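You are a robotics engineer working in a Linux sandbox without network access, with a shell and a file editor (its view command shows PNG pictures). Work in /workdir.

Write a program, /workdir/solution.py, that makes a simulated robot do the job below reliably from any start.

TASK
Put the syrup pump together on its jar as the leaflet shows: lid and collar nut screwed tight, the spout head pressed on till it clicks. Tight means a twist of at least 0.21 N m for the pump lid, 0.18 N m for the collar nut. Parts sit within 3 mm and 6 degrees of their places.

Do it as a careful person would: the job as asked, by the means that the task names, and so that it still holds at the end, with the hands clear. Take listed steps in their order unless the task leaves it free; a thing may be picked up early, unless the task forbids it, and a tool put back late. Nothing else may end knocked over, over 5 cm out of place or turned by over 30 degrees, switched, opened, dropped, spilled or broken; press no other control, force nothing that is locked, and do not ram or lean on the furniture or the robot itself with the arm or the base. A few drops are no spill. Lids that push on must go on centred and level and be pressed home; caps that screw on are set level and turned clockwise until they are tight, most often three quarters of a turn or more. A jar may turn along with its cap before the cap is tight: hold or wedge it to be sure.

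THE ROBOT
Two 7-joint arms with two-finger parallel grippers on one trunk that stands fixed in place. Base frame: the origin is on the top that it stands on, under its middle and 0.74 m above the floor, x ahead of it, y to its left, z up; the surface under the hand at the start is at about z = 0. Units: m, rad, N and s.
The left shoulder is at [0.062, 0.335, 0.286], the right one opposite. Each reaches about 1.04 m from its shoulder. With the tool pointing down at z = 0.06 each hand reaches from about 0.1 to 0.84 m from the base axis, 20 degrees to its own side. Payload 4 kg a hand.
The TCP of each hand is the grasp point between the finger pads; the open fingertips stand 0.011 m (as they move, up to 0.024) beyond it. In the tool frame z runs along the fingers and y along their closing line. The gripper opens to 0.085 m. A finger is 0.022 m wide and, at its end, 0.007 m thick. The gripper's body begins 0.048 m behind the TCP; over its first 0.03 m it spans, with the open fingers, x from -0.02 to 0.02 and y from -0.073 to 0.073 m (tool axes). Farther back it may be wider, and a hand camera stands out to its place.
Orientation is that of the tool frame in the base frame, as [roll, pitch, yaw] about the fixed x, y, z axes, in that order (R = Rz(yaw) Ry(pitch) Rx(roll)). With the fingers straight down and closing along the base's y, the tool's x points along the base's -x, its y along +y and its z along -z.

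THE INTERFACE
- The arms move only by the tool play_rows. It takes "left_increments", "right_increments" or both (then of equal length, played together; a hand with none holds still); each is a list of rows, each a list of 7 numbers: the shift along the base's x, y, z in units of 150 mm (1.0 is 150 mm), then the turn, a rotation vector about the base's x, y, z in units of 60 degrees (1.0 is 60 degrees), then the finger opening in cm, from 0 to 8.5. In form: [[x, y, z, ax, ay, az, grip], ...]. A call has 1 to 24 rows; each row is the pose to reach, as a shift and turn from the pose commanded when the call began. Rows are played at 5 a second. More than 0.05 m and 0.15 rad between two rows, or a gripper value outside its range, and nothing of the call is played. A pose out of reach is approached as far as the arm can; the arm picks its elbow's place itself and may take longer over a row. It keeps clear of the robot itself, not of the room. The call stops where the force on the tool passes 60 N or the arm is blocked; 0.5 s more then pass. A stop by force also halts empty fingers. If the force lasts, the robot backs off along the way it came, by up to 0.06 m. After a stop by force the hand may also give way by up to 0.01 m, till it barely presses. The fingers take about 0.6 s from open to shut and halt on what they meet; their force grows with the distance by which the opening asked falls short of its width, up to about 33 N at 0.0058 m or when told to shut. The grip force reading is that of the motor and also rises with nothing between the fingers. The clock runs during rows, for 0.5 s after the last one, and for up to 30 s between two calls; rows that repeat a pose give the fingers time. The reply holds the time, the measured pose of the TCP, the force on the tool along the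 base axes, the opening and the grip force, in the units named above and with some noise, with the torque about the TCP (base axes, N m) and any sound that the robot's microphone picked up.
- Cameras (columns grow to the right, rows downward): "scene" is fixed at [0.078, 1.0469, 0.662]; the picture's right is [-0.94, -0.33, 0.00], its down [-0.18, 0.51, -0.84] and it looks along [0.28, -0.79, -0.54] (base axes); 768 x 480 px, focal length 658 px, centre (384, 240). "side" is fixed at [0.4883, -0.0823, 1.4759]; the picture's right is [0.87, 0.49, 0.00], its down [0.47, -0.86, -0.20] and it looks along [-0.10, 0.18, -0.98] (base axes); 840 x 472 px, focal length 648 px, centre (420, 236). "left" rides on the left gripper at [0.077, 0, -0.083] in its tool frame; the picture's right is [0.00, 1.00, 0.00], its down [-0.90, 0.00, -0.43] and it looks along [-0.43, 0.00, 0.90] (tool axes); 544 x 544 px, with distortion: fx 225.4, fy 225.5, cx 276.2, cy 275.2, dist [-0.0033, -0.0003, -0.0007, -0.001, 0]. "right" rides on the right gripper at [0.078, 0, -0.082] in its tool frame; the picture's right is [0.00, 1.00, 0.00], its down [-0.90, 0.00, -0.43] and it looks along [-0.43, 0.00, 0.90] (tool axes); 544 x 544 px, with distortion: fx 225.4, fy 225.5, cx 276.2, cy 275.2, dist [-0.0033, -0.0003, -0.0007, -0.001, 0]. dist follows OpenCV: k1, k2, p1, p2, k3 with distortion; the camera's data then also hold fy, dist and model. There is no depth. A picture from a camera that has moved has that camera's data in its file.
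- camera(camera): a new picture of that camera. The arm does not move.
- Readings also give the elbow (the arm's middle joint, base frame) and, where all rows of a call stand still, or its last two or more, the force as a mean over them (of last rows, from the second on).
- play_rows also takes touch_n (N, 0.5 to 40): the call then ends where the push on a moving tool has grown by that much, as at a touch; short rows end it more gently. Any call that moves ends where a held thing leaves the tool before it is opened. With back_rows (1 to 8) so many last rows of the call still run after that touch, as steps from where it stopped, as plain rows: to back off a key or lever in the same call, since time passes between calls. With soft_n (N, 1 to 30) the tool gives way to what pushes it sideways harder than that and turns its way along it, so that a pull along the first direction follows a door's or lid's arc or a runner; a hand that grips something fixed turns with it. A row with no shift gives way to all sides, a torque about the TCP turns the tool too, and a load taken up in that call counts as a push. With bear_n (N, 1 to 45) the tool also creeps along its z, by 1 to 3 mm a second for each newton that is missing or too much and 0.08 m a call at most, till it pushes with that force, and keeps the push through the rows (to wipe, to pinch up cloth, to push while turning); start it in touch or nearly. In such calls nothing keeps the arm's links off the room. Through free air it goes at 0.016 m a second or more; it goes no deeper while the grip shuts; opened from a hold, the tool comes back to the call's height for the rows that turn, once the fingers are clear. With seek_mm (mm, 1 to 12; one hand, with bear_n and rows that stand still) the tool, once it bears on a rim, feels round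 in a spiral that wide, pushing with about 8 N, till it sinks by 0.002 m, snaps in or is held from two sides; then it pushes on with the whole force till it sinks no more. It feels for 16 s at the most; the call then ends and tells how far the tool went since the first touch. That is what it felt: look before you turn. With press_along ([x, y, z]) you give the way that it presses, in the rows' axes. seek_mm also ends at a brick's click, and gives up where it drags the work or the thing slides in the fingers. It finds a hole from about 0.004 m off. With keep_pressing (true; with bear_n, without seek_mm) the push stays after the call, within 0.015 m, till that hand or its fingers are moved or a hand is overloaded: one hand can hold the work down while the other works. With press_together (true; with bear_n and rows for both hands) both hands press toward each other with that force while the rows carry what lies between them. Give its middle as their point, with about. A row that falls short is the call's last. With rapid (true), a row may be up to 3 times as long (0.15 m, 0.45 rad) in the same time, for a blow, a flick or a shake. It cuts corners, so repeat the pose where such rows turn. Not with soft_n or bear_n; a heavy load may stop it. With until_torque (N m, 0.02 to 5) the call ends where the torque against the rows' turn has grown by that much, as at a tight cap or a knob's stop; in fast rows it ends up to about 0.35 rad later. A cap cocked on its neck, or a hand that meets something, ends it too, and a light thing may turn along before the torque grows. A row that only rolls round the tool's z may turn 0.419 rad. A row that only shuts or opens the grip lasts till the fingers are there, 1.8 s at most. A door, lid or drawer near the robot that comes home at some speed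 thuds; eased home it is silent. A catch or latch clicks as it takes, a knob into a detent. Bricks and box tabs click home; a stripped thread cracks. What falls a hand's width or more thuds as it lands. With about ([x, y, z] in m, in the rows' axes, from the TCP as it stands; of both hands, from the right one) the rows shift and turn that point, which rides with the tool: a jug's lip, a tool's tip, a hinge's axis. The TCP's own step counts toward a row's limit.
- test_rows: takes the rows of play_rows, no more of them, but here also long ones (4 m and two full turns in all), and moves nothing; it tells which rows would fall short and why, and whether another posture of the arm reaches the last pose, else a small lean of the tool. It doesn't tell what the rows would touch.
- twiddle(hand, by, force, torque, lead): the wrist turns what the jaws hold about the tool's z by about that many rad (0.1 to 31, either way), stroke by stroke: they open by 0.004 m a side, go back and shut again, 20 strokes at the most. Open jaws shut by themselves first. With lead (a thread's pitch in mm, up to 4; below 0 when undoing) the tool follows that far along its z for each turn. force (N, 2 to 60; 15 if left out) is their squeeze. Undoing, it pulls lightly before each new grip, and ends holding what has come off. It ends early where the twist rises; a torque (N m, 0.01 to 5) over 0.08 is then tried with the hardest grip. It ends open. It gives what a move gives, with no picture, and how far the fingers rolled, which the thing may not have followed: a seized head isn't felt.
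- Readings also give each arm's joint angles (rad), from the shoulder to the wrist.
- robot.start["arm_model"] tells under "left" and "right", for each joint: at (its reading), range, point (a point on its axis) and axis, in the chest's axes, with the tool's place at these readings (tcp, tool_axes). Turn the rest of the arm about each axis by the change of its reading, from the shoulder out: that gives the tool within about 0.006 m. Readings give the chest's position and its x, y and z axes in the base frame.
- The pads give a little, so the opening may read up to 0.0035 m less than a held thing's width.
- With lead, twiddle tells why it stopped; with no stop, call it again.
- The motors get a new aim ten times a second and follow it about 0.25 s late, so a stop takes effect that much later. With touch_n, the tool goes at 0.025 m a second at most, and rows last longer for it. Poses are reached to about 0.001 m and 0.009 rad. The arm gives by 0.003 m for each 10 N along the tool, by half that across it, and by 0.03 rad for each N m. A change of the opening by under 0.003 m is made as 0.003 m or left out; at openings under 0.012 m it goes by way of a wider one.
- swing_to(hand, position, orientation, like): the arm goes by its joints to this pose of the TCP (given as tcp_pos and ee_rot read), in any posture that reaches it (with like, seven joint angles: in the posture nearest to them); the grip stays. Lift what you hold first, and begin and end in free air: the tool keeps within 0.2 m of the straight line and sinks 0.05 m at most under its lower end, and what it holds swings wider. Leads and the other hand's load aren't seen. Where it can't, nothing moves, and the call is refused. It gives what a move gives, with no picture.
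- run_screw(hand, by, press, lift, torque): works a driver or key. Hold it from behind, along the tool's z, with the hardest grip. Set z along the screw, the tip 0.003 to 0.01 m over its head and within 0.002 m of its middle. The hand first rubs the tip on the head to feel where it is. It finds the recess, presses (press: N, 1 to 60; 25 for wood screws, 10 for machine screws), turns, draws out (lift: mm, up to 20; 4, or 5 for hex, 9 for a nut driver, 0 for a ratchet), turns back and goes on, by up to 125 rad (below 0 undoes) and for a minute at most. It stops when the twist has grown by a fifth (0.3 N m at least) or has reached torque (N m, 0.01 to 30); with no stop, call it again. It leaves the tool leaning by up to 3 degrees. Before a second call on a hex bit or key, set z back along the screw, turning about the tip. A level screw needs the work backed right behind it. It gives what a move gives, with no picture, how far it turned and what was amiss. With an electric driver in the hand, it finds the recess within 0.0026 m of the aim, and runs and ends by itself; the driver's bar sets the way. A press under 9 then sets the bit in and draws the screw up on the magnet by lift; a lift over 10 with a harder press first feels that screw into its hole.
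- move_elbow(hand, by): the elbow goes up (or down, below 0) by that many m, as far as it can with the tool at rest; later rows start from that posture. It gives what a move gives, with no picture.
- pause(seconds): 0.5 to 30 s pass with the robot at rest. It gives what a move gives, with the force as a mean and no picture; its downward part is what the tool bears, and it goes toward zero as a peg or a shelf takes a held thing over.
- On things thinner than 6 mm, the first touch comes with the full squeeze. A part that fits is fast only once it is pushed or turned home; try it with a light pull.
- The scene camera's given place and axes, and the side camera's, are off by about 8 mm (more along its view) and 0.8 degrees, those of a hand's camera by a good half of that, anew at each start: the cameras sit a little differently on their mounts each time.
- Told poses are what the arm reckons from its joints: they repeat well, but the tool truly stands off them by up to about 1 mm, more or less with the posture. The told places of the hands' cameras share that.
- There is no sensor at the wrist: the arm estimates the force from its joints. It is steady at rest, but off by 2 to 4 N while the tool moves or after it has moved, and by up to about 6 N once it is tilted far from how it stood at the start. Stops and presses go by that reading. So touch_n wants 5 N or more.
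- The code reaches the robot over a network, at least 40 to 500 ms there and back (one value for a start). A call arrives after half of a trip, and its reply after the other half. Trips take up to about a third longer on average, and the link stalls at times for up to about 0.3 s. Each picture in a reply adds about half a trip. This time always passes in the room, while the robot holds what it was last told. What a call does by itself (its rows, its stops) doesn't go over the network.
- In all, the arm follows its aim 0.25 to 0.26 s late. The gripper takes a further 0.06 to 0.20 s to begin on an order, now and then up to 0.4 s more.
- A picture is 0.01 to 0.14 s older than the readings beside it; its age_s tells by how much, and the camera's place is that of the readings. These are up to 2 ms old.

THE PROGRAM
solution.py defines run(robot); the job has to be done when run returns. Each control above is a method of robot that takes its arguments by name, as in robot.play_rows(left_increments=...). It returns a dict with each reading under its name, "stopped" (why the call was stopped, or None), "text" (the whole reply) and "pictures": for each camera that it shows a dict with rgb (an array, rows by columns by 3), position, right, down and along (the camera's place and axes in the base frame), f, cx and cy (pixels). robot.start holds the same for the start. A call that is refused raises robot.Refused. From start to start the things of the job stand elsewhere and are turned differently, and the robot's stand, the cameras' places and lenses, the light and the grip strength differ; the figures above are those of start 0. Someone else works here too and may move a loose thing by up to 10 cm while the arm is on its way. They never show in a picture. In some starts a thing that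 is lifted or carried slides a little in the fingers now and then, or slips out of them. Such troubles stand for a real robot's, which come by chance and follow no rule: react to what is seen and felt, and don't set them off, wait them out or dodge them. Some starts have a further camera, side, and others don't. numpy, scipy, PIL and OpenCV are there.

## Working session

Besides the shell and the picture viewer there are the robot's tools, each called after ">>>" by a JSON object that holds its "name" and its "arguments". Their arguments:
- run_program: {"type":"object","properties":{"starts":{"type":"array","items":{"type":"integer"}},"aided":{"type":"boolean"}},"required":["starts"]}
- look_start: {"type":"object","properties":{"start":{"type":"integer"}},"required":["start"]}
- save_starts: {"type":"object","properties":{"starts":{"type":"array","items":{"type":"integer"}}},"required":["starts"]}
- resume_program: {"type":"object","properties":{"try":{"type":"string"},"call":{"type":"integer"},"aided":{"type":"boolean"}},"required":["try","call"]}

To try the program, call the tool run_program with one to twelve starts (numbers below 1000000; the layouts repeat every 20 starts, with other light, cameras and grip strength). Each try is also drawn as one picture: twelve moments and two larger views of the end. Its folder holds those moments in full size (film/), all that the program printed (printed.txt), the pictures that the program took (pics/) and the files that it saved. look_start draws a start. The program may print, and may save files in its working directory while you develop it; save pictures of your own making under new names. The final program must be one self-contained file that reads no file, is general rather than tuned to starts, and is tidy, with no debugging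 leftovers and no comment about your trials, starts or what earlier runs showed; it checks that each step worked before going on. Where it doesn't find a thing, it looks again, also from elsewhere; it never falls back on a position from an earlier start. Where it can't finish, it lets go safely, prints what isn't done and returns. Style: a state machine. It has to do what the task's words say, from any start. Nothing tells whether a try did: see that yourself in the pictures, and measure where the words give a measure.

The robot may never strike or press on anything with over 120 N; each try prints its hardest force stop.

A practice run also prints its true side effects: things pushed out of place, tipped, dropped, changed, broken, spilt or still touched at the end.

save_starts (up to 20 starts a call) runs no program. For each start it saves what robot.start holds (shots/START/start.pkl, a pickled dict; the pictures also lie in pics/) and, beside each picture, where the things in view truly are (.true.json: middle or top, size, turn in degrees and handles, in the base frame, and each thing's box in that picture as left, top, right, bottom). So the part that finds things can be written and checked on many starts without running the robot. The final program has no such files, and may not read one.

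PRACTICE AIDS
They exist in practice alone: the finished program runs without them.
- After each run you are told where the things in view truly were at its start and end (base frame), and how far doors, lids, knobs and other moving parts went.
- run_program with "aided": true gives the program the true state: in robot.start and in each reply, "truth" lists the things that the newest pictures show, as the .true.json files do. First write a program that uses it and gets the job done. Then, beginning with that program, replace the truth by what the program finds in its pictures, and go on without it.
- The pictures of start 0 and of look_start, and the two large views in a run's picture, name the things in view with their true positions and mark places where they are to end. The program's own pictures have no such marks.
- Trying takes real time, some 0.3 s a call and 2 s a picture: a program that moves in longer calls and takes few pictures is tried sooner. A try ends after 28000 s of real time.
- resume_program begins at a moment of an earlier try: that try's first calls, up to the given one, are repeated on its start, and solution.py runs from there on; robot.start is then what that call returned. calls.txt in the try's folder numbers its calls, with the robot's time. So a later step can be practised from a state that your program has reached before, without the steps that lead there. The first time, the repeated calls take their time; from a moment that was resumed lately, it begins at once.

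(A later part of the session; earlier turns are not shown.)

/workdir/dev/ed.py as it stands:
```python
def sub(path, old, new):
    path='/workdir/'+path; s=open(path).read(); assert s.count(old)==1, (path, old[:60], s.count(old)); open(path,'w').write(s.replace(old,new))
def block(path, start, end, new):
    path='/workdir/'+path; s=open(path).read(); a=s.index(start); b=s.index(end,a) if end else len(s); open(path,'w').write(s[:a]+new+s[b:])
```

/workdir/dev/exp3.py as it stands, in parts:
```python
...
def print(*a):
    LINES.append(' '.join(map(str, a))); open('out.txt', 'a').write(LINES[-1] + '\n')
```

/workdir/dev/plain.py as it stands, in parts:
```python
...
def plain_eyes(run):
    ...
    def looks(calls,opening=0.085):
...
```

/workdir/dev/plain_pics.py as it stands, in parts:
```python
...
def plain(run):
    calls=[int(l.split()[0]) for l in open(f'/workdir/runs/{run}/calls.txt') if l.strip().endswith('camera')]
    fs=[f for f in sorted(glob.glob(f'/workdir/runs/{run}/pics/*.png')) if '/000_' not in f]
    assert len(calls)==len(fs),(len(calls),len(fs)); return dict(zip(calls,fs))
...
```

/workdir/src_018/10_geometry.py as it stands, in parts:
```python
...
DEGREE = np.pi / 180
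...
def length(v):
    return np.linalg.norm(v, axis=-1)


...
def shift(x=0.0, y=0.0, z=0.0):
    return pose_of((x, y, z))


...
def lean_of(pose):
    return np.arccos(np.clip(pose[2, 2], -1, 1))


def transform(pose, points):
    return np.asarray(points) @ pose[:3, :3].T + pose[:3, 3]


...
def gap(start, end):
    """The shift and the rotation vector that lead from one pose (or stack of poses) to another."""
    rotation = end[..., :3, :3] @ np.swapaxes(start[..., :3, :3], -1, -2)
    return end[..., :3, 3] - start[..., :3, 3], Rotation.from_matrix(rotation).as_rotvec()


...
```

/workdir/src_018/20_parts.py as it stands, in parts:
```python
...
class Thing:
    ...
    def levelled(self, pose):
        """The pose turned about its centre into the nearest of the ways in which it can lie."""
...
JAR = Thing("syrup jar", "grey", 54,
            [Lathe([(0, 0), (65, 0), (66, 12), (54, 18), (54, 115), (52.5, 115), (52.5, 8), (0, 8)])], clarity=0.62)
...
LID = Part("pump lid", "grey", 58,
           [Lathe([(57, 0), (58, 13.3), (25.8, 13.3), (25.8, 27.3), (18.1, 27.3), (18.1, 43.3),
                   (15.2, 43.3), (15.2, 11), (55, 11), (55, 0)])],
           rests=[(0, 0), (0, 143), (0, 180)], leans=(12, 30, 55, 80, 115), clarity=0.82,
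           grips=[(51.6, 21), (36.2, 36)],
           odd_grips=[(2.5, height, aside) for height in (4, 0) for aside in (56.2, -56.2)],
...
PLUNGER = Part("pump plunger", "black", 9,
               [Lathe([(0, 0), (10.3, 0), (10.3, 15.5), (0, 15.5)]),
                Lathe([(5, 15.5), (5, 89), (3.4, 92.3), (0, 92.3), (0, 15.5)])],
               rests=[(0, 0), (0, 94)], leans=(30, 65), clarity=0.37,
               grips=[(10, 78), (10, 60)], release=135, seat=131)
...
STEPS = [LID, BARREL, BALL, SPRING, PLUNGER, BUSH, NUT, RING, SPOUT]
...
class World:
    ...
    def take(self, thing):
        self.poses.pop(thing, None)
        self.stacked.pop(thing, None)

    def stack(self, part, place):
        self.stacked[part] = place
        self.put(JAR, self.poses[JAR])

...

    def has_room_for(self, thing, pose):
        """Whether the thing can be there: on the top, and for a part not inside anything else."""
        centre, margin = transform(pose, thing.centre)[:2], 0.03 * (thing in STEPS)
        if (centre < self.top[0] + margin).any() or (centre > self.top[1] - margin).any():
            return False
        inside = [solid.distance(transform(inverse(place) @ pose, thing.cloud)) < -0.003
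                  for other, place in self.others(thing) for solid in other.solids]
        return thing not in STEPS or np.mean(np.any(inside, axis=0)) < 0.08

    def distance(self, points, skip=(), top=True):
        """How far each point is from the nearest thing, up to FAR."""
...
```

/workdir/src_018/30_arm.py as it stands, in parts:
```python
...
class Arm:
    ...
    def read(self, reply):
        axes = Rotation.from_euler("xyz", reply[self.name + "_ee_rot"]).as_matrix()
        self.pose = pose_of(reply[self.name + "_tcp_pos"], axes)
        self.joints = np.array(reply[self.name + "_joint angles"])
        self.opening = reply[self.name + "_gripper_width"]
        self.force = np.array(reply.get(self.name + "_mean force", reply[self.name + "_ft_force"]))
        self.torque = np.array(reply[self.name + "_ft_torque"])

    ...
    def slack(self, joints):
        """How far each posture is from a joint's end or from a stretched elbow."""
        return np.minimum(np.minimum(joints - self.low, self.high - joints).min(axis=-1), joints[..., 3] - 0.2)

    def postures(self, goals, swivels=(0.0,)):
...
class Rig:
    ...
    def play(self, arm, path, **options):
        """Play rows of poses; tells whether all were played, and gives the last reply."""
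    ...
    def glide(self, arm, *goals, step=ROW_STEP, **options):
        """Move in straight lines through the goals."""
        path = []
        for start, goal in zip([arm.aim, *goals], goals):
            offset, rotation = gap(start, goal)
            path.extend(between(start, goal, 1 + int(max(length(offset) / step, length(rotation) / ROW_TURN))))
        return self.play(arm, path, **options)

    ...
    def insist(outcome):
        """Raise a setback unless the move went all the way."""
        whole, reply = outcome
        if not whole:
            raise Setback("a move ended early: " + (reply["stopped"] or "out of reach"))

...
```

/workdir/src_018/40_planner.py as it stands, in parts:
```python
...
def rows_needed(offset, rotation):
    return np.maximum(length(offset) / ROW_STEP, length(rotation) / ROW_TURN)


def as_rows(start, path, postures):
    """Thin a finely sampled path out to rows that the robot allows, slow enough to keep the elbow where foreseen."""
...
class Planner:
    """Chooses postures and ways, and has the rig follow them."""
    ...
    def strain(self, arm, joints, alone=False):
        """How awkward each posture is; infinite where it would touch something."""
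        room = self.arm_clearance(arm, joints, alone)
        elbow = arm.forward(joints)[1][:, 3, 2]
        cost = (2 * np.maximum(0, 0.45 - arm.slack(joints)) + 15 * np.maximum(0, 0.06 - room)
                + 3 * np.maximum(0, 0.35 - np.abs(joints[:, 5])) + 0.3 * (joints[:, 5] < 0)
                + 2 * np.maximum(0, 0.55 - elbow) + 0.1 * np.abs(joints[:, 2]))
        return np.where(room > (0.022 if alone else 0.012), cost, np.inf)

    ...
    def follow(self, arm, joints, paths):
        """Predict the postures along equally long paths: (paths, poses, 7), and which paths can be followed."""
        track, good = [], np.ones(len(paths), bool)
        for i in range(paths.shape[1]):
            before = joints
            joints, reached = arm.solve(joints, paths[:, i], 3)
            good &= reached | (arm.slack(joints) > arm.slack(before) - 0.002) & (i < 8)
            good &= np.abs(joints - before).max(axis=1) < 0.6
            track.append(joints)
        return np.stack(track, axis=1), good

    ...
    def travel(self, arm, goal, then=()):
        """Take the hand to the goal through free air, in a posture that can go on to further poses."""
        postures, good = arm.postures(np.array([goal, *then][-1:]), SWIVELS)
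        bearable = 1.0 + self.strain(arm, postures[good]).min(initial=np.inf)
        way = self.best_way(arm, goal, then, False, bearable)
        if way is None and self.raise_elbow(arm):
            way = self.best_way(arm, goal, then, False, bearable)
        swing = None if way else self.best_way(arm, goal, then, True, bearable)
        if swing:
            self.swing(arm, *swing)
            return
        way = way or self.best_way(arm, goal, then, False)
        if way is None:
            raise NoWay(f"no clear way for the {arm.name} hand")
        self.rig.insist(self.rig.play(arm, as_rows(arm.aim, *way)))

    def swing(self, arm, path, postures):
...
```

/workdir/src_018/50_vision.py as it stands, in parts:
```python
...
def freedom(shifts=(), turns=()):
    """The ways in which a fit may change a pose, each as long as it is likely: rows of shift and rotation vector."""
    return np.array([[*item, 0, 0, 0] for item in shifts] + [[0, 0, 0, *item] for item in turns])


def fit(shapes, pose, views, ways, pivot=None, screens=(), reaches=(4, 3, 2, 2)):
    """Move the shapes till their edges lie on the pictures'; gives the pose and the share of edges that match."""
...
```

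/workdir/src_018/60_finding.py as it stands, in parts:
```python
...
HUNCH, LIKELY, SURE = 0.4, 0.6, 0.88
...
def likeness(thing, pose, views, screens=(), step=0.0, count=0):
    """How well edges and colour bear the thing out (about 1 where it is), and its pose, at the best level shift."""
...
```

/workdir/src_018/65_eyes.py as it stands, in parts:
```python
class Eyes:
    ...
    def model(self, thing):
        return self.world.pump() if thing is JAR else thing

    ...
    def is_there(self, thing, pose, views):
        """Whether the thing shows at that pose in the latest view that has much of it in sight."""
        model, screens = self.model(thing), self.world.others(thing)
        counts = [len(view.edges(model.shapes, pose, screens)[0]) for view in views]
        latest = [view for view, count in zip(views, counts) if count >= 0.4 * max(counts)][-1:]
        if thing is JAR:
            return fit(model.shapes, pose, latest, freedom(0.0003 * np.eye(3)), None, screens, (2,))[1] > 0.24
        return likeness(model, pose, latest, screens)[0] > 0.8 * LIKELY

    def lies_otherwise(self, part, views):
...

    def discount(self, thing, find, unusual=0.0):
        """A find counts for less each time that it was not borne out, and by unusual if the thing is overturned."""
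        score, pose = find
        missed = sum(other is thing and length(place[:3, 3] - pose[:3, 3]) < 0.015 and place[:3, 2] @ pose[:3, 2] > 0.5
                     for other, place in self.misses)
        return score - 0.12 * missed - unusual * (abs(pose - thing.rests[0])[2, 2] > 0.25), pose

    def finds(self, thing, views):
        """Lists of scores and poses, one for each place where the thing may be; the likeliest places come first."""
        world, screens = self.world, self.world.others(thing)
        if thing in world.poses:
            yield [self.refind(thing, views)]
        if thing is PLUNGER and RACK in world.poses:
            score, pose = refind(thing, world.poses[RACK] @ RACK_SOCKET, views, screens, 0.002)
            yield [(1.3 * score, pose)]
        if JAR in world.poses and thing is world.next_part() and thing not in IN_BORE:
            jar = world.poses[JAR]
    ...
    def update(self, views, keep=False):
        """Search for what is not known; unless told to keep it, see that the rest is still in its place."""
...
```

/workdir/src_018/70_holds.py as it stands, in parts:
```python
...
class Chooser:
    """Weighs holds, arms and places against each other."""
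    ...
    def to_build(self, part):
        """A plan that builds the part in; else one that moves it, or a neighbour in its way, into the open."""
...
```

```bash
cd /workdir && cat src/70_holds.py; cat dev/mock.py | head -120
```

```text
# ----------------------------------------------------------------------------
# Choosing how to take a part and where to put it. A hold is a pose of the tool in the part's frame;
# its spin is the turn about the part's axis that makes no difference to a round part.
# ----------------------------------------------------------------------------

PLAY, AWKWARD = 0.010, 6.5
BACK_OFF = shift(z=-0.05)
SPINS = np.arange(24) * np.pi / 12
LEVEL_SPINS = np.add.outer((0, np.pi), 0.15 * np.arange(-3, 4)).ravel()
TILTS = np.arange(-11, 13) * np.pi / 12
# Where on the pads the part's axis is pinched: how far in from the tips, how far aside, and what that costs.
PAD_SPOTS = [(0.011, 0, 0), (0.008, 0, 0.1), (0.005, 0, 0.3), (0.008, 0.005, 0.4), (0.008, -0.005, 0.4),
             (0.0045, 0.0055, 0.9), (0.0045, -0.0055, 0.9)]

Hold = namedtuple("Hold", "cost pose width spin")
Plan = namedtuple("Plan", "cost part arm hold target final")


def slant_of(tools):
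    """How far the fingers point from straight down, and more where the camera hangs under them."""
    return np.arccos(np.clip(-tools[..., 2, 2], -1, 1)) + 0.4 * np.maximum(0, -tools[..., 2, 0])


def key_of(array):
    return tuple(array.round(4).ravel())


class Chooser:
    """Weighs holds, arms and places against each other."""

    def __init__(self, planner):
        self.planner, self.world, self.arms = planner, planner.world, planner.rig.arms
        self.shunned, self.staged = [], set()

    def holds(self, part, grips, tilts=TILTS):
        """The holds by which the hand can take the part as it lies, the cheapest first."""
        pose, clearance, holds = self.world.poses[part], self.planner.hand_clearance, []
        for rank, grip in enumerate(grips):
            width, upward = grip.width, (pose @ grip.frame)[2, :3]
            spins = SPINS if abs(upward[2]) > 0.9 else np.arctan2(upward[1], upward[0]) + LEVEL_SPINS
            spun = np.array([grip.frame @ turn(z=spin) @ shift(y=grip.aside) for spin in spins])
            tilted = np.array([POINT_DOWN @ turn(y=tilt) for tilt in tilts])
            on_pads = np.array([shift(aside, 0, depth - tip_depth(width)) for depth, aside, _ in PAD_SPOTS])
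            poses = (spun[:, None, None] @ tilted[:, None] @ on_pads).reshape(-1, 4, 4)
            spin, _, spot = np.unravel_index(np.arange(len(poses)), (len(spins), len(tilts), len(PAD_SPOTS)))
            tools = pose @ poses
            good = np.flatnonzero(tools[:, 2, 2] < -0.1)
            for opening, back in [(width + 0.003, 0), *[(width + PLAY, back) for back in (0, 0.012, 0.028, 0.05)]]:
                good = good[clearance(tools[good] @ shift(z=-back), opening, skip=[part] * (opening < 0.006)) > 0.0007]
            good = good[clearance(shift(z=0.02) @ tools[good], width, skip=[part]) > 0.0007]
            room = clearance(tools[good], width + PLAY, skip=[part, *self.world.stacked], top=False)
            costs = (0.4 * rank + np.array(PAD_SPOTS)[spot[good], 2] + 80 * np.maximum(0, 0.012 - room)
                     + slant_of(tools[good]) ** 2 + 4 * np.abs(tools[good, 2, 1]) * (len(spins) < len(SPINS)))
            holds += [Hold(cost, poses[i], width, spins[spin[i]] * part.spins) for cost, i in zip(costs, good)]
        return sorted(holds, key=score_of)

    def room_to_let_go(self, part, places, hold):
        """For each pose of the part the clearance of the hand that sets it there and opens."""
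        tools = places @ hold.pose
        return np.min([self.planner.hand_clearance(tools @ shift(z=-back), hold.width + wider, skip=[part])
                       for back, wider in ((0, 0), (0, PLAY), (0.03, PLAY))], axis=0)

    def takers(self, part, holds):
        """The best few (cost, arm, hold) for each arm, no two of them turned alike."""
        distinct = list({key_of(hold.pose[:3, :3]): hold for hold in reversed(holds)}.values())
        if not distinct:
            return
        tools = self.world.poses[part] @ np.array([hold.pose for hold in distinct])
        for arm in self.arms:
            costs = (self.planner.ease(arm, tools @ BACK_OFF, tools) + [hold.cost for hold in distinct]
                     + 1.5 * length(tools[:, :3, 3] - arm.base))
            failures = np.zeros(len(tools))
            for tool in [tool for other, tool in self.shunned if other is arm]:
                offset, rotation = gap(np.tile(tool, (len(tools), 1, 1)), tools)
                failures += (length(offset) < 0.04) * (0.25 + 0.75 * np.exp(-length(rotation) ** 2 / 0.3))
            costs += np.where(failures < 1.4, 4 * failures, np.inf)
            yield from ((costs[i], arm, distinct[i]) for i in np.argsort(costs)[:12] if np.isfinite(costs[i]))

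    def best_target(self, part, arm, hold, start, targets, rise):
        """The cost and pose of the best of the targets for a part in that hold, or None."""
        tools = targets @ hold.pose
        good = np.flatnonzero(tools[:, 2, 2] < 0.2)
        room = self.room_to_let_go(part, targets[good], hold)
        good = good[room > 0.0007]
        if not len(good):
            return None
        tools = tools[good]
        crowd = self.planner.hand_clearance(tools, hold.width + PLAY, skip=[part, JAR, *self.world.stacked], top=False)
        joints = arm.postures(np.array([start, *tools]))[0][:, 0]
        journey = 0.3 * np.abs(joints[1:] - joints[0]).max(axis=1) + length(tools[:, :3, 3] - start[:3, 3])
        costs = (self.planner.ease(arm, shift(z=rise) @ tools, tools @ BACK_OFF, tools) + slant_of(tools) ** 2
                 + 40 * np.maximum(0, 0.04 - crowd) + journey + length(tools[:, :3, 3] - arm.base))
        return (costs.min(), targets[good[np.argmin(costs)]]) if np.isfinite(costs.min()) else None

    def transfer(self, part, holds, targets_for, rise, final):
        """The best plan to take the part by one of the holds to one of the targets for that hold, or None."""
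        usable, verdicts = [], {}
        for hold in holds:
            kind = key_of(turn(z=-hold.spin) @ hold.pose)
            if kind not in verdicts:
                targets = targets_for(hold)[::5]
                targets = targets[(targets @ hold.pose)[:, 2, 2] < 0.2]
                verdicts[kind] = len(targets) and self.room_to_let_go(part, targets, hold).max() > 0.0007
            if verdicts[kind]:
                usable.append(hold)
        plans = []
        for cost, arm, hold in self.takers(part, usable):
            best = self.best_target(part, arm, hold, self.world.poses[part] @ hold.pose, targets_for(hold), rise)
            if best:
                plans.append(Plan(cost + best[0], part, arm, hold, best[1], final))
        return min(plans, key=score_of, default=None)

    def seats(self, part):
        """The poses in which the part may be let go on the pump."""
        place = self.world.poses[JAR] @ shift(z=part.release)
        return np.array([place @ turn(z=spin) for spin in ([0.0] if part is SPOUT else SPINS)])

    def free_spots(self, part):
        """A few roomy spots on the top that both arms reach well."""
        spots = top_grid([(0.22, -0.28), (min(0.6, self.world.top[1, 0] - 0.15), 0.3)], 0.02).reshape(-1, 3)
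        room = np.min([self.world.distance(spots + UP * height, [part], top=False) for height in (0.005, 0.04)], axis=0)
        merit = np.where(room > part.reach + 0.012, room - 0.1 * length(spots - (0.4, 0, 0)), -np.inf)
        for _ in range(3):
            if np.isfinite(merit.max()):
                yield spots[np.argmax(merit)]
                merit[length(spots - spots[np.argmax(merit)]) < 0.1] = -np.inf

    def resting_places(self, part):
        """For each way to set the part down, the best first, a function that gives the poses for it in a given hold.

        Where the hand cannot set it flat, it is let go with a lean, and drops the rest of the way.
        """
        spots = [pose_of(spot) @ turn(z=yaw) for spot in self.free_spots(part) for yaw in SPINS[::2]]
        spots = np.reshape(spots, (-1, 4, 4))
        for rest in [rest for rest in part.rests if rest[2, 2] > -0.7]:
            sides = [rest] if rest[2, 2] > 0.99 else [rest, rest @ turn(z=np.pi)]
            for lean in part.topple * np.array([0, 0.5, 0.75, 1]):
                axes = heading(SPINS[::3] if lean else SPINS[:1])
                attitudes = [turn(*lean * axis) @ side for side in sides for axis in axes]
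                places = np.concatenate([spots @ part.resting(attitude, np.zeros(3)) for attitude in attitudes])
                yield lambda hold, places=places: places @ turn(z=-hold.spin)

    def staging(self, part):
        """A plan to set the part down in the open, from where it is easier to take; or None."""
        holds = self.holds(part, part.grips + part.odd_grips)
        plans = (self.transfer(part, holds, places, 0.05, False) for places in self.resting_places(part))
        return next(filter(None, plans), None)

    def to_build(self, part):
        """A plan that builds the part in; else one that moves it, or a neighbour in its way, into the open."""
        seats, steepest = self.seats(part), {SPOUT: 0.3, LID: 0.55, NUT: 0.55, RING: 0.55}.get(part, 1.7)
        plan = self.transfer(part, self.holds(part, part.grips, TILTS[np.abs(TILTS) < steepest]), lambda hold: seats,
                             self.world.pump().height + 0.03 - part.release, True)
        if plan and plan.cost > AWKWARD and part not in self.staged:
            staging = self.staging(part)
            plan = staging if staging and staging.cost < plan.cost - 2.5 else plan
        centre = transform(self.world.poses[part], part.centre)
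        gaps = {other: length(transform(pose, other.cloud) - centre).min() for other, pose in self.world.poses.items()
                if other in STEPS and other not in (part, *self.world.stacked)}
        for other in [part, *sorted((other for other in gaps if gaps[other] < 0.09), key=gaps.get)]:
            plan = plan or self.staging(other)
        if plan and not plan.final:
            self.staged.add(plan.part)
        return plan

    def to_drive(self, part):
        """A plan to take a part that sits on the pump from straight above, to screw or press it home; or None."""
        seat = self.world.poses[JAR] @ shift(z=part.seat)
        grips = [grip for grip in part.grips if grip.width == part.grips[0].width]
        holds = [hold for hold in self.holds(part, grips, [0.0])
                 if length(hold.pose[:2, 3]) < 0.001 and self.room_to_let_go(part, seat[None], hold)[0] > 0.0015]
        plans = [Plan(cost, part, arm, hold, None, True) for cost, arm, hold in self.takers(part, holds)]
        return min(plans, key=score_of, default=None)

    def to_set_down(self, plan, inside):
        """The plan changed to set the held part down in the open, or None."""
        hold = plan.hold._replace(pose=inverse(inside))
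        for places in self.resting_places(plan.part):
            best = self.best_target(plan.part, plan.arm, hold, plan.arm.aim, places(hold), 0.05)
            if best:
                return plan._replace(target=best[1], final=False)
        return None
"""Kinematic stand-in for the robot and its eyes (no physics) to test planning and the state machine offline."""
import pickle, json, glob
def layout(i):
    th = {}
    for f in sorted(glob.glob(f'/workdir/shots/{i}/pics/*.true.json')):
        for t in json.load(open(f))['things']: th[t['name']] = t
    if 'leaflet' not in th: th['leaflet'] = dict(name='leaflet', centre=[0.76, -0.335, 0.133], size=[0.42, 0.193, 0.265], yaw=180, tilt=0)
    return pickle.load(open(f'/workdir/shots/{i}/start.pkl', 'rb')), th
def layout_of_run(run):
    L = pickle.load(open(f'/workdir/runs/{run}/log.pkl', 'rb')); th = {}
    for e in L:
        if e['tag'] == '' or e['tag'].startswith('survey'): th.update({t['name']: t for t in e['reply'].get('truth', [])})
        else: break
    return L[0]['reply'], th
class Mock:
    class Refused(Exception): pass
    def __init__(s, start, th):
        s.start = start; s.arms = {n: Arm(n, s.start) for n in ('left', 'right')}
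        s.world = World(list(s.arms.values()))
        for n, t in th.items():
            if n not in PARTS: continue
            T = truth_pose(t)
            if n == 'pump barrel' and T[2, 2] < 0: T = T @ shift(z=0.139) @ turn(x=np.pi)
            if abs(T[2, 2]) > 0.999 and T[2, 3] < 0.003: T[2, 3] = 0
            s.world.poses[PARTS[n]] = T
        s.world.top = np.array([(-0.15, -0.55), (0.8, 0.6)])
        L = s.world.poses[LEAFLET]; back = L[:3, 1]
        if abs(back[0]) > abs(back[1]): s.world.top[1, 0] = max(0.72, transform(L, LEAFLET.corners)[:, 0].max() + 0.03)
        else: s.world.top = np.array([(-0.15, min(-0.45, transform(L, LEAFLET.corners)[:, 1].min() - 0.03)), (1.05, 0.45)])
        s.world.place_wall()
        s.q = {n: a.joints for n, a in s.arms.items()}; s.T = {n: a.pose for n, a in s.arms.items()}; s.w = {n: 0.085 for n in s.arms}
        s.clock = 0; s.swings = 0; s.elbows = 0; s.held = None; s.turned = Counter(); s.worst = (1, ''); s.worst_arm = (1, ''); s.tag = ''; s.calls = 0; s.carry = []; s.loaded_swings = 0
    def reply(s, text='', stopped=None):
        s.calls += 1
        r = dict(stopped=stopped, text=text or 'clock: 0', clock=round(s.clock, 1), pictures={})
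        for n in s.arms:
            r.update({n + '_tcp_pos': s.T[n][:3, 3].round(4).tolist(), n + '_ee_rot': Rotation.from_matrix(s.T[n][:3, :3]).as_euler('xyz').round(4).tolist(), n + '_joint angles': s.q[n].round(3).tolist(),
                      n + '_gripper_width': s.w[n], n + '_ft_force': [0, 0, 0], n + '_ft_torque': [0, 0, 0], n + '_grip_force': 0})
        return r
    def watch(s, n):
        a = s.arms[n]; o = [m for m in s.arms if m != n][0]; sp = hand_spheres(s.w[n]); skip = [s.held[1]] if s.held else []
        d = (s.world.distance(transform(s.T[n], sp[:, :3]), skip) - sp[:, 3]).min()
        s.worst = min(s.worst, (round(float(d), 4), s.tag))
        c, r = a.outline(s.q[n][None]); d = min((s.world.distance(c[0, 2:-7]) - r[2:-7]).min(), spaces_between(c[:, 2:], r[2:], *s.arms[o].outline(s.q[o][None])).min())
        s.worst_arm = min(s.worst_arm, (round(float(d), 4), s.tag))
    def fingers(s, n, w):
        W = s.world
        if w == 0 and not s.held:
            part = s.job.plan.part; s.held = (n, part, inverse(s.T[n]) @ W.poses[part]); s.w[n] = s.job.plan.hold.width - 0.002
            if not (part in W.stacked and s.job.plan.target is None): W.stacked.pop(part, None)
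        elif w > 0:
            if s.held and s.held[0] == n:
                part = s.held[1]; T = W.poses[part]; J = W.poses[JAR]
                if length(T[:2, 3] - J[:2, 3]) < 0.004:
                    z = part.seat if part is SPOUT else part.landing - (part.landing - part.seat) * min(1, s.turned[part] / (part.thread + 1e-9))
                    W.stack(part, shift(z=z) @ turn(z=yaw_of(T) - yaw_of(J)))
                else:
                    rests = part.rests
                    rest = rests[0] if part is LID and T[2, 2] > 0.3 else max(rests, key=lambda r: r[2, 2] * T[2, 2] + np.sqrt(abs((1 - r[2, 2] ** 2) * (1 - T[2, 2] ** 2))) if part is not SPOUT else r[2, :3] @ T[2, :3])
                    if abs(rest[2, 2] - T[2, 2]) > 0.02: W.poses[part] = part.resting(turn(z=yaw_of(T @ inverse(rest))) @ rest, transform(T, part.centre) * (1, 1, 0))
                s.held = None
            s.w[n] = w
    def play_rows(s, **kw):
        text = ''; stopped = None
        for n, a in s.arms.items():
            rows = kw.get(n + '_increments')
            if rows is None: continue
            T0 = s.T[n]; m = len(rows); assert 1 <= m <= 24
            for r in np.array(rows):
                T = moved(T0, r[:3] * 0.15, r[3:6] * np.pi / 3); d, w = gap(s.T[n], T)
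                roll = length(d) < 0.002 and length(np.cross(w, T[:3, 2])) < 0.01
                if length(d) > 0.05 or length(w) > (0.419 if roll else 0.15): raise s.Refused(f'row too long {length(d)} {length(w)}')
                q, ok = a.solve(s.q[n][None], T[None], 6)
                if a.slack(q)[0] < -0.2 or length(gap(a.forward(q)[0][0], T)[0]) > 0.002 or (q[0] < a.low).any() or (q[0] > a.high).any(): text = 'out of reach'; break
                if s.held and s.held[0] == n:
                    part = s.held[1]; P = T @ s.held[2]
                    if 'until_torque' in kw:
                        s.turned[part] += -w[2]
                        if s.turned[part] > part.thread: s.turned[part] += w[2]; stopped = 'the torque grew by the amount asked'; break
                    elif 'touch_n' in kw:
                        on = length(P[:2, 3] - s.world.poses[JAR][:2, 3]) < 0.004
                        low = P[2, 3] - part.landing if on else transform(P, part.corners)[:, 2].min()
                        if low < -0.0005:
                            T = shift(z=-low) @ T; stopped = 'touch'; P = T @ s.held[2]
                    if part not in s.world.stacked: s.world.poses[part] = P
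                if s.held and s.held[0] == n and s.tag.startswith(('align', 'set_down')): s.carry.append(transform(T @ s.held[2], s.held[1].corners)[:, 2].min())
                s.q[n], s.T[n] = q[0], T; s.fingers(n, r[6] / 100); s.watch(n)
                if stopped: break
            if kw.get('bear_n', 0) > 30: text = 'heard: snap'
        s.clock += 0.2 * m + 0.8
        return s.reply(text, stopped)
    def swing_to(s, hand, position, orientation, like):
        s.clock += 3 + 3 * np.abs(s.q[hand] - like).max(); s.q[hand] = np.array(like); s.swings += 1; s.loaded_swings += bool(s.held)
        s.T[hand] = pose_of(position, Rotation.from_euler('xyz', orientation).as_matrix()); return s.reply()
    def move_elbow(s, hand, by):
        q, g = s.arms[hand].postures(s.T[hand][None]); s.q[hand] = min(q[g], key=lambda v: np.abs(v - s.q[hand])[4:].max()); s.clock += 3; s.elbows += 1; return s.reply()
    def camera(s, camera): r = s.reply(); r['pictures'] = {camera: s.start['pictures'][camera]}; return r
    def pause(s, **kw): return s.reply()
class Dummy: pass
def mock_job(start, th, verbose=False):
    m = Mock(start, th); job = Job(m); m.job = job; E = job.eyes; W = job.world
    E.mounts = dict(E.told)
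    def look(arm):
        job.rig.picture(arm); v = Dummy(); v.free = None; v.block = lambda *a: None; v.tool = arm.pose; v.eye = transform(arm.pose, E.told[arm][:3, 3]); return v
    E.look = look; E.shoot = look; E.develop = lambda arm, shots: shots
    E.refind = lambda thing, views, *a, **k: (1.0, m.world.poses[thing].copy())
    def update(views, keep=False):
        W.top = m.world.top
        for t, T in m.world.poses.items():
            if t not in W.stacked and not (m.held and m.held[1] is t): W.put(t, T.copy())
        W.place_wall()
    E.update = update; E.is_there = lambda *a: True; E.lies_otherwise = lambda *a: False
    E.find_on_pump = lambda part, height, views: (1.0, inverse(W.poses[JAR]) @ m.world.poses[part]) if part in m.world.stacked else (0, np.eye(4))
    G = globals(); G['fit_held'] = lambda part, view, inside: m.held[2]
    G['label_bearing'] = lambda views, jar: yaw_of(m.world.poses[JAR]) - np.pi / 2 if len(views) > 1 else None
    G['bore_contrast'] = lambda view, jar: 0 if SPRING in m.world.stacked else 1.5 * (BALL in m.world.stacked)
    m.trace = []
    def wrapped(name, f):
        def g():
            m.tag = f'{name} {job.part.name}'; t0 = time.process_time()
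```

```bash
cd /workdir && head -20 dev/vis.py; ls /tmp/*.txt /workdir/view/*.txt 2>/dev/null | head -30; sed -n 120,150p dev/mock.py
```

```text
"""Offline helpers: exec the sources, load logged pictures, draw overlays."""
import glob, pickle, sys, os, time
for _f in sorted(glob.glob('/workdir/src/*.py')): exec(compile(open(_f).read(), _f, 'exec'))
exec(open('/workdir/dev/common.py').read())
sys.path.insert(0, '/workdir/dev')
from show import pics, sheet, label
np.set_printoptions(precision=2, suppress=True, linewidth=170)
RUNS = sorted(os.path.basename(d) for d in glob.glob('/workdir/runs/009_*') + glob.glob('/workdir/runs/010_*'))
def tool_of(p):
    l, c = p['last'], p['cam']
    return pose_of(l[c + '_tcp_pos'], Rotation.from_euler('xyz', l[c + '_ee_rot']).as_matrix())
def crop(view, centre, half, size=400, marks=(), text=''):
    k = size / (2 * half); c = np.array(centre, float)
    M = np.array([[k, 0, size / 2 - k * c[0]], [0, k, size / 2 - k * c[1]]])
    im = cv2.warpAffine(view.rgb, M, (size, size), flags=cv2.INTER_CUBIC)
    for px, col in marks:
        for q in px: cv2.circle(im, tuple(np.rint((np.clip(k * (q - c) + size / 2, -999, 9999)) * 16).astype(int).tolist()), 14, col, -1, cv2.LINE_AA, 4)
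    return label(im, text)
def overlay(view, shapes, pose, size=400, text='', pad=1.25, screens=()):
    P, px, n = view.edges(shapes, pose, screens)
/tmp/4.txt
/tmp/5.txt
/tmp/a0.txt
/tmp/a1.txt
/tmp/c0.txt
/tmp/c1.txt
/tmp/f5.txt
/tmp/m0.txt
/tmp/m1.txt
/tmp/m2.txt
/tmp/n1.txt
/tmp/o0.txt
/tmp/o1.txt
/tmp/op1.txt
/tmp/op2.txt
/tmp/r0.txt
/tmp/r1.txt
/tmp/s0.txt
/tmp/s1.txt
            m.tag = f'{name} {job.part.name}'; t0 = time.process_time()
            try: return f()
            finally:
                p = job.plan; m.trace.append((name, time.process_time() - t0))
                if verbose: print(f'{m.clock:6.0f} cpu {time.process_time() - t0:4.1f} {m.tag:28}', f'{p.arm.name} {p.part.name} cost {p.cost:.2f} tilt {180 - lean_of(p.hold.pose) / DEGREE:.0f} to lean {-1 if p.target is None else lean_of(p.target) / DEGREE:.0f} w {p.hold.width:.4f} final {p.final}' if p and name == 'choose' else '')
        g.__name__ = name; return g
    for name in Job.STATES: setattr(job, name, wrapped(name, getattr(job, name)))
    return m, job
Job.STATES = 'survey search read_label choose approach grip lift set_down align insert press release screw check check_bore recover finish'.split()
```

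```bash
cd /workdir && export OMP_NUM_THREADS=1 && sed -i "s#glob.glob('/workdir/src/\*.py')#glob.glob(os.environ.get('SRC','/workdir/src')+'/*.py')#" dev/vis.py && python3 - <<'E'
exec(open('/workdir/dev/ed.py').read())
sub('src/30_arm.py','''        """How far each posture is from a joint's end or from a stretched elbow."""
        return np.minimum(np.minimum(joints - self.low, self.high - joints).min(axis=-1), joints[..., 3] - 0.2)
''','''        """How far each posture is from a joint's end, or from a straight elbow or wrist, where the arm is erratic."""
        from_ends = np.minimum(joints - self.low, self.high - joints).min(axis=-1)
        return np.min([from_ends, joints[..., 3] - 0.2, 2 * np.abs(joints[..., 5]) - 0.24], axis=0)
''')
sub('src/40_planner.py','''                + 3 * np.maximum(0, 0.35 - np.abs(joints[:, 5])) + 0.3 * (joints[:, 5] < 0)
                + 2 * np.maximum(0, 0.55 - elbow) + 0.1 * np.abs(joints[:, 2]))
''','''                + 0.3 * (joints[:, 5] < 0) + 2 * np.maximum(0, 0.55 - elbow) + 0.1 * np.abs(joints[:, 2]))
''')
sub('src/40_planner.py','''            good &= np.abs(joints - before).max(axis=1) < 0.6
''','''            good &= (np.abs(joints - before).max(axis=1) < 0.6) & (joints[:, 5] * before[:, 5] >= 0)
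''')
E
(SRC=/workdir/src_018 python3 dev/t_carry.py 0 1 2 3 4 5 6 7 8 9 > /tmp/b0.txt 2>&1 & python3 dev/t_carry.py 0 1 2 3 4 5 6 7 8 9 > /tmp/b1.txt 2>&1; wait); cut -c1-230 /tmp/b0.txt; echo; cut -c1-230 /tmp/b1.txt
```

```text
the pump is put together
0 clock 512 cpu 42 rows 115 mean 0.130 sum 14.9 over .26: 0 lsw 0 (0.0005, 'insert valve ball') (0.0625, 'insert pump barrel')
the pump is put together
1 clock 527 cpu 51 rows 150 mean 0.118 sum 17.7 over .26: 0 lsw 0 (0.0005, 'insert valve ball') (-0.0328, 'survey pump lid')
the pump is put together
2 clock 516 cpu 42 rows 149 mean 0.173 sum 25.8 over .26: 23 lsw 0 (0.0005, 'insert valve ball') (-0.0193, 'survey pump lid')
     align guide bush (guide bush) rows 40 max 0.43 mean 0.29 swing 0 dist 0.47 rot 2.09 q7 -0.2 -> 2.2 bear 1.0 q [ 1.4  0.7 -0.2  1.8  0.1  0.9 -0.2]
the pump is put together
3 clock 562 cpu 58 rows 158 mean 0.103 sum 16.3 over .26: 0 lsw 0 (0.0005, 'insert valve ball') (0.0128, 'approach spout head')
the pump is put together
4 clock 518 cpu 49 rows 136 mean 0.110 sum 15.0 over .26: 0 lsw 0 (0.0005, 'insert pump spring') (0.063, 'set_down pump barrel')
the pump is put together
5 clock 515 cpu 40 rows 122 mean 0.122 sum 14.9 over .26: 0 lsw 0 (0.0006, 'insert valve ball') (0.0232, 'approach pump barrel')
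     align spout head (spout head) rows 27 max 0.24 mean 0.10 swing 0 dist 0.49 rot 2.97 q7 0.8 -> 0.8 
the pump is put together
6 clock 519 cpu 43 rows 115 mean 0.124 sum 14.2 over .26: 0 lsw 0 (0.0005, 'insert valve ball') (0.0615, 'approach valve ball')
the pump is put together
7 clock 527 cpu 46 rows 132 mean 0.129 sum 17.0 over .26: 0 lsw 1 (0.0005, 'insert valve ball') (0.0431, 'approach valve ball')
     align pump barrel (pump barrel) rows 7 max 0.24 mean 0.16 swing 1 dist 0.30 rot 1.53 q7 -2.7 -> -2.8 bear 1.6 q [ 0.6  0.6 -0.3  2.2  0.2  0.2 -2.7] [no s0.8 c0.067] [no s0.8 c0.067] [no s0.8 c0.067] [no s0.8 c0.067] [no s0.8
the pump is put together
8 clock 500 cpu 42 rows 124 mean 0.150 sum 18.6 over .26: 0 lsw 0 (0.0005, 'insert pump spring') (0.054, 'approach pump barrel')
     align pump barrel (pump barrel) rows 35 max 0.21 mean 0.18 swing 0 dist 0.48 rot 2.12 q7 -0.6 -> 2.0 
the pump is put together
9 clock 501 cpu 45 rows 113 mean 0.136 sum 15.4 over .26: 0 lsw 0 (0.0005, 'insert pump spring') (0.015, 'align pump barrel')

the pump is put together
0 clock 512 cpu 43 rows 115 mean 0.130 sum 14.9 over .26: 0 lsw 0 (0.0005, 'insert valve ball') (0.0625, 'insert pump barrel')
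the pump is put together
1 clock 523 cpu 53 rows 143 mean 0.118 sum 16.9 over .26: 0 lsw 0 (0.0005, 'insert valve ball') (-0.0328, 'survey pump lid')
the pump is put together
2 clock 503 cpu 42 rows 130 mean 0.143 sum 18.6 over .26: 4 lsw 0 (0.0005, 'insert valve ball') (-0.0193, 'survey pump lid')
     align guide bush (guide bush) rows 21 max 0.29 mean 0.20 swing 0 dist 0.47 rot 2.09 q7 -0.2 -> -1.1 bear 1.0 q [ 1.4  0.7 -0.2  1.8  0.1  0.9 -0.2]
the pump is put together
3 clock 562 cpu 60 rows 158 mean 0.103 sum 16.3 over .26: 0 lsw 0 (0.0005, 'insert valve ball') (0.0128, 'approach spout head')
the pump is put together
4 clock 518 cpu 50 rows 136 mean 0.110 sum 15.0 over .26: 0 lsw 0 (0.0005, 'insert pump spring') (0.063, 'set_down pump barrel')
the pump is put together
5 clock 515 cpu 40 rows 122 mean 0.122 sum 14.9 over .26: 0 lsw 0 (0.0006, 'insert valve ball') (0.0232, 'approach pump barrel')
     align spout head (spout head) rows 27 max 0.24 mean 0.10 swing 0 dist 0.49 rot 2.97 q7 0.8 -> 0.8 
the pump is put together
6 clock 519 cpu 44 rows 115 mean 0.124 sum 14.2 over .26: 0 lsw 0 (0.0005, 'insert valve ball') (0.0615, 'approach valve ball')
the pump is put together
7 clock 527 cpu 47 rows 132 mean 0.129 sum 17.0 over .26: 0 lsw 1 (0.0005, 'insert valve ball') (0.0431, 'approach valve ball')
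     align pump barrel (pump barrel) rows 7 max 0.24 mean 0.16 swing 1 dist 0.30 rot 1.53 q7 -2.8 -> -2.8 bear 1.6 q [ 0.6  0.6 -0.4  2.2  0.3  0.2 -2.8] [no s0.9 c0.067] [no s0.9 c0.067] [no s0.9 c0.067] [no s0.9 c0.067] [no s0.9
the pump is put together
8 clock 506 cpu 43 rows 125 mean 0.149 sum 18.7 over .26: 0 lsw 0 (0.0005, 'insert pump spring') (0.054, 'approach pump barrel')
     align pump barrel (pump barrel) rows 35 max 0.21 mean 0.18 swing 0 dist 0.48 rot 2.12 q7 -0.6 -> 2.0 
the pump is put together
9 clock 501 cpu 45 rows 113 mean 0.136 sum 15.4 over .26: 0 lsw 0 (0.0005, 'insert pump spring') (0.015, 'align pump barrel')
```

```bash
cd /workdir && export OMP_NUM_THREADS=1 && python3 - <<'E'
exec(open('/workdir/dev/ed.py').read())
sub('src/40_planner.py','''        self.rig.insist(self.rig.play(arm, as_rows(arm.aim, *way)))
''','''        rows = np.array([arm.aim, *as_rows(arm.aim, *way)])
        whole, reply = self.rig.play(arm, rows[1:])
        if "blocked" in (reply["stopped"] or ""):
            self.back_out(arm, rows)
        self.rig.insist((whole, reply))

    def back_out(self, arm, rows):
        """Go a few rows back the way the hand came, so that the arm comes free of what it has met."""
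        reached = np.argmin(rows_needed(*gap(np.tile(arm.pose, (len(rows), 1, 1)), rows)))
        self.rig.glide(arm, *rows[max(0, reached - 5):max(1, reached)][::-1], step=0.02)
''')
sub('src/65_eyes.py','''        if thing is JAR:
            return fit(model.shapes, pose, latest, freedom(0.0003 * np.eye(3)), None, screens, (2,))[1] > 0.24
        return likeness(model, pose, latest, screens)[0] > 0.8 * LIKELY
''','''        match = fit(model.shapes, pose, latest, freedom(0.0003 * np.eye(3)), None, screens, (2,))[1]
        if thing is JAR:
            return match > 0.24
        return match > (0.3 if thing is LID else 0.42) or likeness(model, pose, latest, screens)[0] > 0.8 * LIKELY
''')
E
cat dev/t_there.py; cat dev/t_survey2.py; cat runs/018_start131/printed.txt; grep -n camera runs/018_start131/calls.txt | tail -42 | tr '\n' ' '
```

```text
exec(open('/workdir/dev/vis.py').read())
rng=np.random.default_rng(0); R=[]
for run in sorted(os.path.basename(d) for a in sys.argv[2:] for d in glob.glob(f'/workdir/runs/{a}*'))[int(sys.argv[1])::2]:
    P,eyes,look=eyes_for(run); W=eyes.world
    for G in groups(P,'approach'):
      for p in G[:2]:
        set_world(W,p); name=p['tag'].partition(' ')[2]; th=PARTS[name]
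        if th in W.stacked or name not in p['T'] or th not in W.poses or W.poses[th][2,3]>0.1: continue
        t=p['T'][name]; V=[look(p)]; mid=lambda T: length(transform(T,(0.032*(th is SPOUT),0,t['size'][2]/2))-t['centre'])*1000
        T0=W.poses[th]
        for k in range(3):
            W.put(th,pose_of(heading(rng.uniform(0,7))*rng.uniform(0.025,0.07)*(k>0))@T0)
            T=eyes.refind(th,V)[1]; S=W.others(th)
            R.append((name,run,p['n'],mid(T),likeness(th,T,V,S)[0],fit(th.shapes,T,V,freedom(0.0003*np.eye(3)),None,S,(2,))[1]))
pickle.dump(R,open(f'/tmp/there{sys.argv[1]}.pkl','wb'))
exec(open('/workdir/dev/vis.py').read())
runs = sorted(os.path.basename(d) for a in sys.argv[2:] for d in glob.glob(f'/workdir/runs/{a}*'))
for run in runs[int(sys.argv[1])::2]:
    P,eyes,look=eyes_for(run); d0=eyes.finds; seen={}
    def finds(th,V):
        for L in d0(th,V): seen.setdefault(th,[]).append(max([eyes.discount(th,f,0.06)[0] for f in L],default=0)); yield L
    eyes.finds=finds
    for gi,S in enumerate(groups(P,'survey')[:int(os.environ.get('NS',6))]):
        V=[look(p) for p in S]; TT={}; seen.clear()
        for p in S: TT.update(p['T'])
        W=eyes.world
        if gi: set_world(W,S[0])
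        t0=time.time(); eyes.update(V); out=[]
        for th in THINGS:
            if th in W.stacked: continue
            sc=max(seen.get(th,[0])); nm=th.name.split()[-1][:4]
            if th not in W.poses:
                out.append(f'{nm} {sc:.2f} MISSING'+('(unseen)' if th.name not in TT else f"(hunch {min([1000*length(h-TT[th.name]['centre']) for h in eyes.hunches],default=-1):.0f})")); continue
            T=W.poses[th]; e=np.zeros(4)
            if th.name in TT:
                U=true_pose(dict(T=TT),th.name); e=error(th,T,U)
                if TT[th.name]['tilt'] and th is not BALL: e[:3]=1000*(transform(T,UP*th.height/2)-transform(U,UP*th.height/2)); e[3]=min(abs(lean_of(T)/DEGREE-TT[th.name]['tilt']),abs(180-lean_of(T)/DEGREE-TT[th.name]['tilt']))
            if th is RACK or th is JAR or th is BALL: e[3]=0
            if length(e[:3])>4+8*(th is LEAFLET) or e[3]>7: out.append(f"{nm} {sc:.2f} BAD{e.round()} lean {lean_of(T)/DEGREE:.0f}")
            elif sc<0.8: out.append(f'{nm} {sc:.2f}')
        print(run[4:],gi,round(time.time()-t0),' '.join(out),flush=True)
approach: the pump lid is not where it was
align: a move ended early: stopped in row 4 (right hand): the held thing left the tool; the commanded pose is now the measured one
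approach: the pump plunger is not where it was
choose: no hand can take the pump plunger as it lies
not done: pump plunger, guide bush, collar nut, portion ring, spout head
226:226 400.1 s camera 230:230 422.1 s camera 234:234 434.3 s camera 237:237 440.5 s camera 240:240 445.7 s camera 243:243 453.5 s camera 246:246 456.1 s camera 250:250 465.0 s camera 254:254 474.1 s camera 257:257 478.3 s camera 260:260 482.5 s camera 264:264 491.8 s camera 268:268 500.9 s camera 271:271 505.1 s camera 274:274 509.2 s camera 277:277 529.8 s camera 281:281 537.8 s camera 285:285 543.6 s camera 289:289 551.3 s camera 292:292 556.4 s camera 296:296 563.5 s camera 300:300 570.8 s camera 304:304 580.1 s camera 307:307 584.2 s camera 310:310 597.3 s camera 315:315 608.5 s camera 319:319 623.7 s camera 322:322 627.8 s camera 325:325 631.9 s camera 328:328 636.0 s camera 332:332 645.4 s camera 336:336 654.5 s camera 339:339 658.6 s camera 342:342 662.7 s camera 346:346 688.2 s camera 350:350 696.7 s camera 353:353 702.0 s camera 357:357 709.9 s camera 361:361 718.3 s camera 364:364 723.5 s camera 368:368 732.8 s camera 371:371 736.9 s camera 
```

```bash
cd /workdir && export OMP_NUM_THREADS=1 && python3 - <<'E'
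exec(open('/workdir/dev/ed.py').read())
block('src/65_eyes.py','    def discount(','    def finds(','''    def discount(self, thing, find, unusual=0.0):
        """A find counts for less each time that it was not borne out, and by unusual if the thing is overturned.

        So does a part that leans on nothing, or lies at the top's edge, where the background may pass for it.
        """
        score, pose = find
        missed = sum(other is thing and length(place[:3, 3] - pose[:3, 3]) < 0.015 and place[:3, 2] @ pose[:3, 2] > 0.5
                     for other, place in self.misses)
        score -= 0.12 * missed + unusual * (abs(pose - thing.rests[0])[2, 2] > 0.25)
        if thing in STEPS:
            cloud, leans = transform(pose, thing.cloud), length(gap(pose, thing.levelled(pose))[1]) > 0.15
            score -= 0.2 * (leans and self.world.distance(cloud, [thing], top=False).min() > 0.01)
            score -= 0.1 * (self.world.from_edge(cloud.mean(axis=0)) < 0.03)
        return score, pose

''')
sub('src/20_parts.py','''    def has_room_for(self, thing, pose):
        """Whether the thing can be there: on the top, and for a part not inside anything else."""
        centre, margin = transform(pose, thing.centre)[:2], 0.03 * (thing in STEPS)
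        if (centre < self.top[0] + margin).any() or (centre > self.top[1] - margin).any():
            return False
''','''    def from_edge(self, point):
        """How far a point is inside the edge of the top."""
        return min(*(point[:2] - self.top[0]), *(self.top[1] - point[:2]))

    def has_room_for(self, thing, pose):
        """Whether the thing can be there: on the top, and for a part not inside anything else."""
        if self.from_edge(transform(pose, thing.cloud).mean(axis=0)) < 0:
            return False
''')
E
cat > dev/t_131.py <<'E'
exec(open('/workdir/dev/vis.py').read()); exec(open('/workdir/dev/plain.py').read())
run=sys.argv[1]; C,eyes,looks=plain_eyes(run); W=eyes.world
print(C)
eyes.update(looks(C[:8])); print(W.top,W.walls)
for th,T in W.poses.items(): print(th.name,T[:3,3]*1000,round(lean_of(T)/DEGREE))
if '131' in run:
    for p in STEPS[:4]: W.stack(p,shift(z=p.seat))
    sets=[[c for c in C if 203<=c<=226]]; th=PLUNGER
else:
    sets=[[c for c in C if 49<=c<=80][:8]]; th=LID
for s in sets:
    V=looks(s); W.take(th)
    for L in eyes.finds(th,V):
        for f in sorted(L,key=score_of)[-2:]: print('  ',round(f[0],2),round(eyes.discount(th,f,0.06)[0],2),transform(f[1],th.centre)*1000,round(lean_of(f[1])/DEGREE))
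        print()
    eyes.update(V); T=W.poses.get(th); print(s,None if T is None else (T[:3,3]*1000,lean_of(T)/DEGREE))
    if T is not None:
        ch=Chooser(Planner(eyes.rig,W)); eyes.rig.other=lambda a: eyes.rig.arms[a is eyes.rig.arms[0]]
        p=ch.to_build(th); print(None if p is None else (p.cost,p.arm.name,p.final))
E
(python3 dev/t_131.py 018_start131 > /tmp/b0.txt 2>&1 & python3 dev/t_131.py 018_start143 > /tmp/b1.txt 2>&1; wait); cat /tmp/b0.txt /tmp/b1.txt
```

```text
[5, 8, 11, 14, 17, 20, 23, 26, 30, 34, 38, 41, 44, 48, 52, 55, 58, 62, 65, 72, 79, 82, 85, 118, 122, 125, 133, 141, 145, 148, 155, 163, 167, 170, 177, 185, 189, 192, 203, 206, 209, 212, 217, 220, 223, 226, 230, 234, 237, 240, 243, 246, 250, 254, 257, 260, 264, 268, 271, 274, 277, 281, 285, 289, 292, 296, 300, 304, 307, 310, 315, 319, 322, 325, 328, 332, 336, 339, 342, 346, 350, 353, 357, 361, 364, 368, 371]
[[-0.09 -0.54]
 [ 0.79  0.71]] [(array([1., 0., 0.]), np.float64(0.7750000000000006))]
syrup jar [340.03  76.09  -0.5 ] 0
leaflet [591.43 423.85  -0.77] 0
pump lid [359.77 279.34  -0.16] 0
drain rack [ 472.46 -215.28   -0.08] 0
collar nut [191.68 115.54  -0.04] 0
pump barrel [ 348.61 -177.99    8.4 ] 81
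spout head [189.99 405.95  -0.  ] 0
guide bush [176.49  -7.47   0.  ] 0
portion ring [ 333.55 -109.36    0.03] 0
pump plunger [ 463.72 -239.6     7.89] 0
pump spring [440.1  -29.13  -0.29] 0
valve ball [ 246.49 -231.36    0.  ] 0
   0.21 0.21 [ 462.26 -238.85   15.65] 0

   0.13 0.13 [340.06  76.24 137.56] 1


   0.85 0.69 [ 508.81 -536.04   10.89] 94
   0.92 0.76 [ 509.41 -537.52   10.88] 94

   0.47 0.31 [475.86 704.46  10.89] 94
   0.55 0.25 [477.29 702.34  11.58] 30

   0.36 0.36 [271.79 102.62   7.74] 0
   0.37 0.37 [271.44  99.05   7.75] 0

   0.48 0.12 [357.42 704.29  13.14] 64
   0.48 0.32 [357.24 702.25  10.88] 94

[203, 206, 209, 212, 217, 220, 223, 226] (array([ 508.13, -545.14,   11.42]), np.float64(93.9999739724791))
(np.float64(5.702813453226549), 'right', True)
[3, 6, 9, 12, 15, 18, 21, 24, 28, 31, 51, 54, 57, 60, 64, 68, 71, 74, 78, 81, 85, 89, 92, 95, 99, 103, 106, 109, 113, 117, 120, 123, 127, 130, 133, 136, 139, 142, 146, 150, 153, 156, 160, 164, 167, 170, 174, 178, 181, 184, 188, 192, 195, 198, 202, 205]
[[-0.14 -0.48]
 [ 1.11  0.4 ]] [(array([-0., -1., -0.]), np.float64(0.4700000000000227))]
syrup jar [ 489.02 -106.02    0.07] 0
leaflet [ 797.96 -323.12   -0.97] 0
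pump lid [ 698.93 -102.47    0.14] 0
drain rack [194.15 -24.46  -0.01] 0
collar nut [587.57 195.01   0.14] 0
pump barrel [ 242.41 -158.35   11.02] 87
spout head [821.56   2.41   0.04] 0
guide bush [470.8  126.54   0.13] 0
portion ring [329.56 127.42   0.08] 0
pump plunger [170.55 -15.09   7.97] 0
pump spring [479.36   5.82  -0.34] 0
valve ball [  52.95 -123.06   -0.01] 0
   0.2 0.2 [ 490.37 -105.08  126.83] 4

   0.64 0.64 [710.75 -47.81  41.63] 1
   0.9 0.84 [709.52 -47.57  29.17] 180

   0.38 0.32 [ 568.39 -337.38   55.86] 57
   0.39 0.33 [ 619.51 -260.09   60.4 ] 71

   0.22 0.06 [ 637.81 -452.     55.43] 51
   0.22 0.06 [ 628.69 -475.32   58.9 ] 90

   -0.03 -0.03 [1020.79 -168.41   14.19] 0

   0.3 -0.0 [1091.82   58.91   25.88] 12
   0.85 0.65 [1058.54   36.43   41.22] 29

[51, 54, 57, 60, 64, 68, 71, 74] (array([709.52, -47.57,  43.36]), np.float64(179.99966289560874))
(np.float64(10.012787220128608), 'left', False)
```

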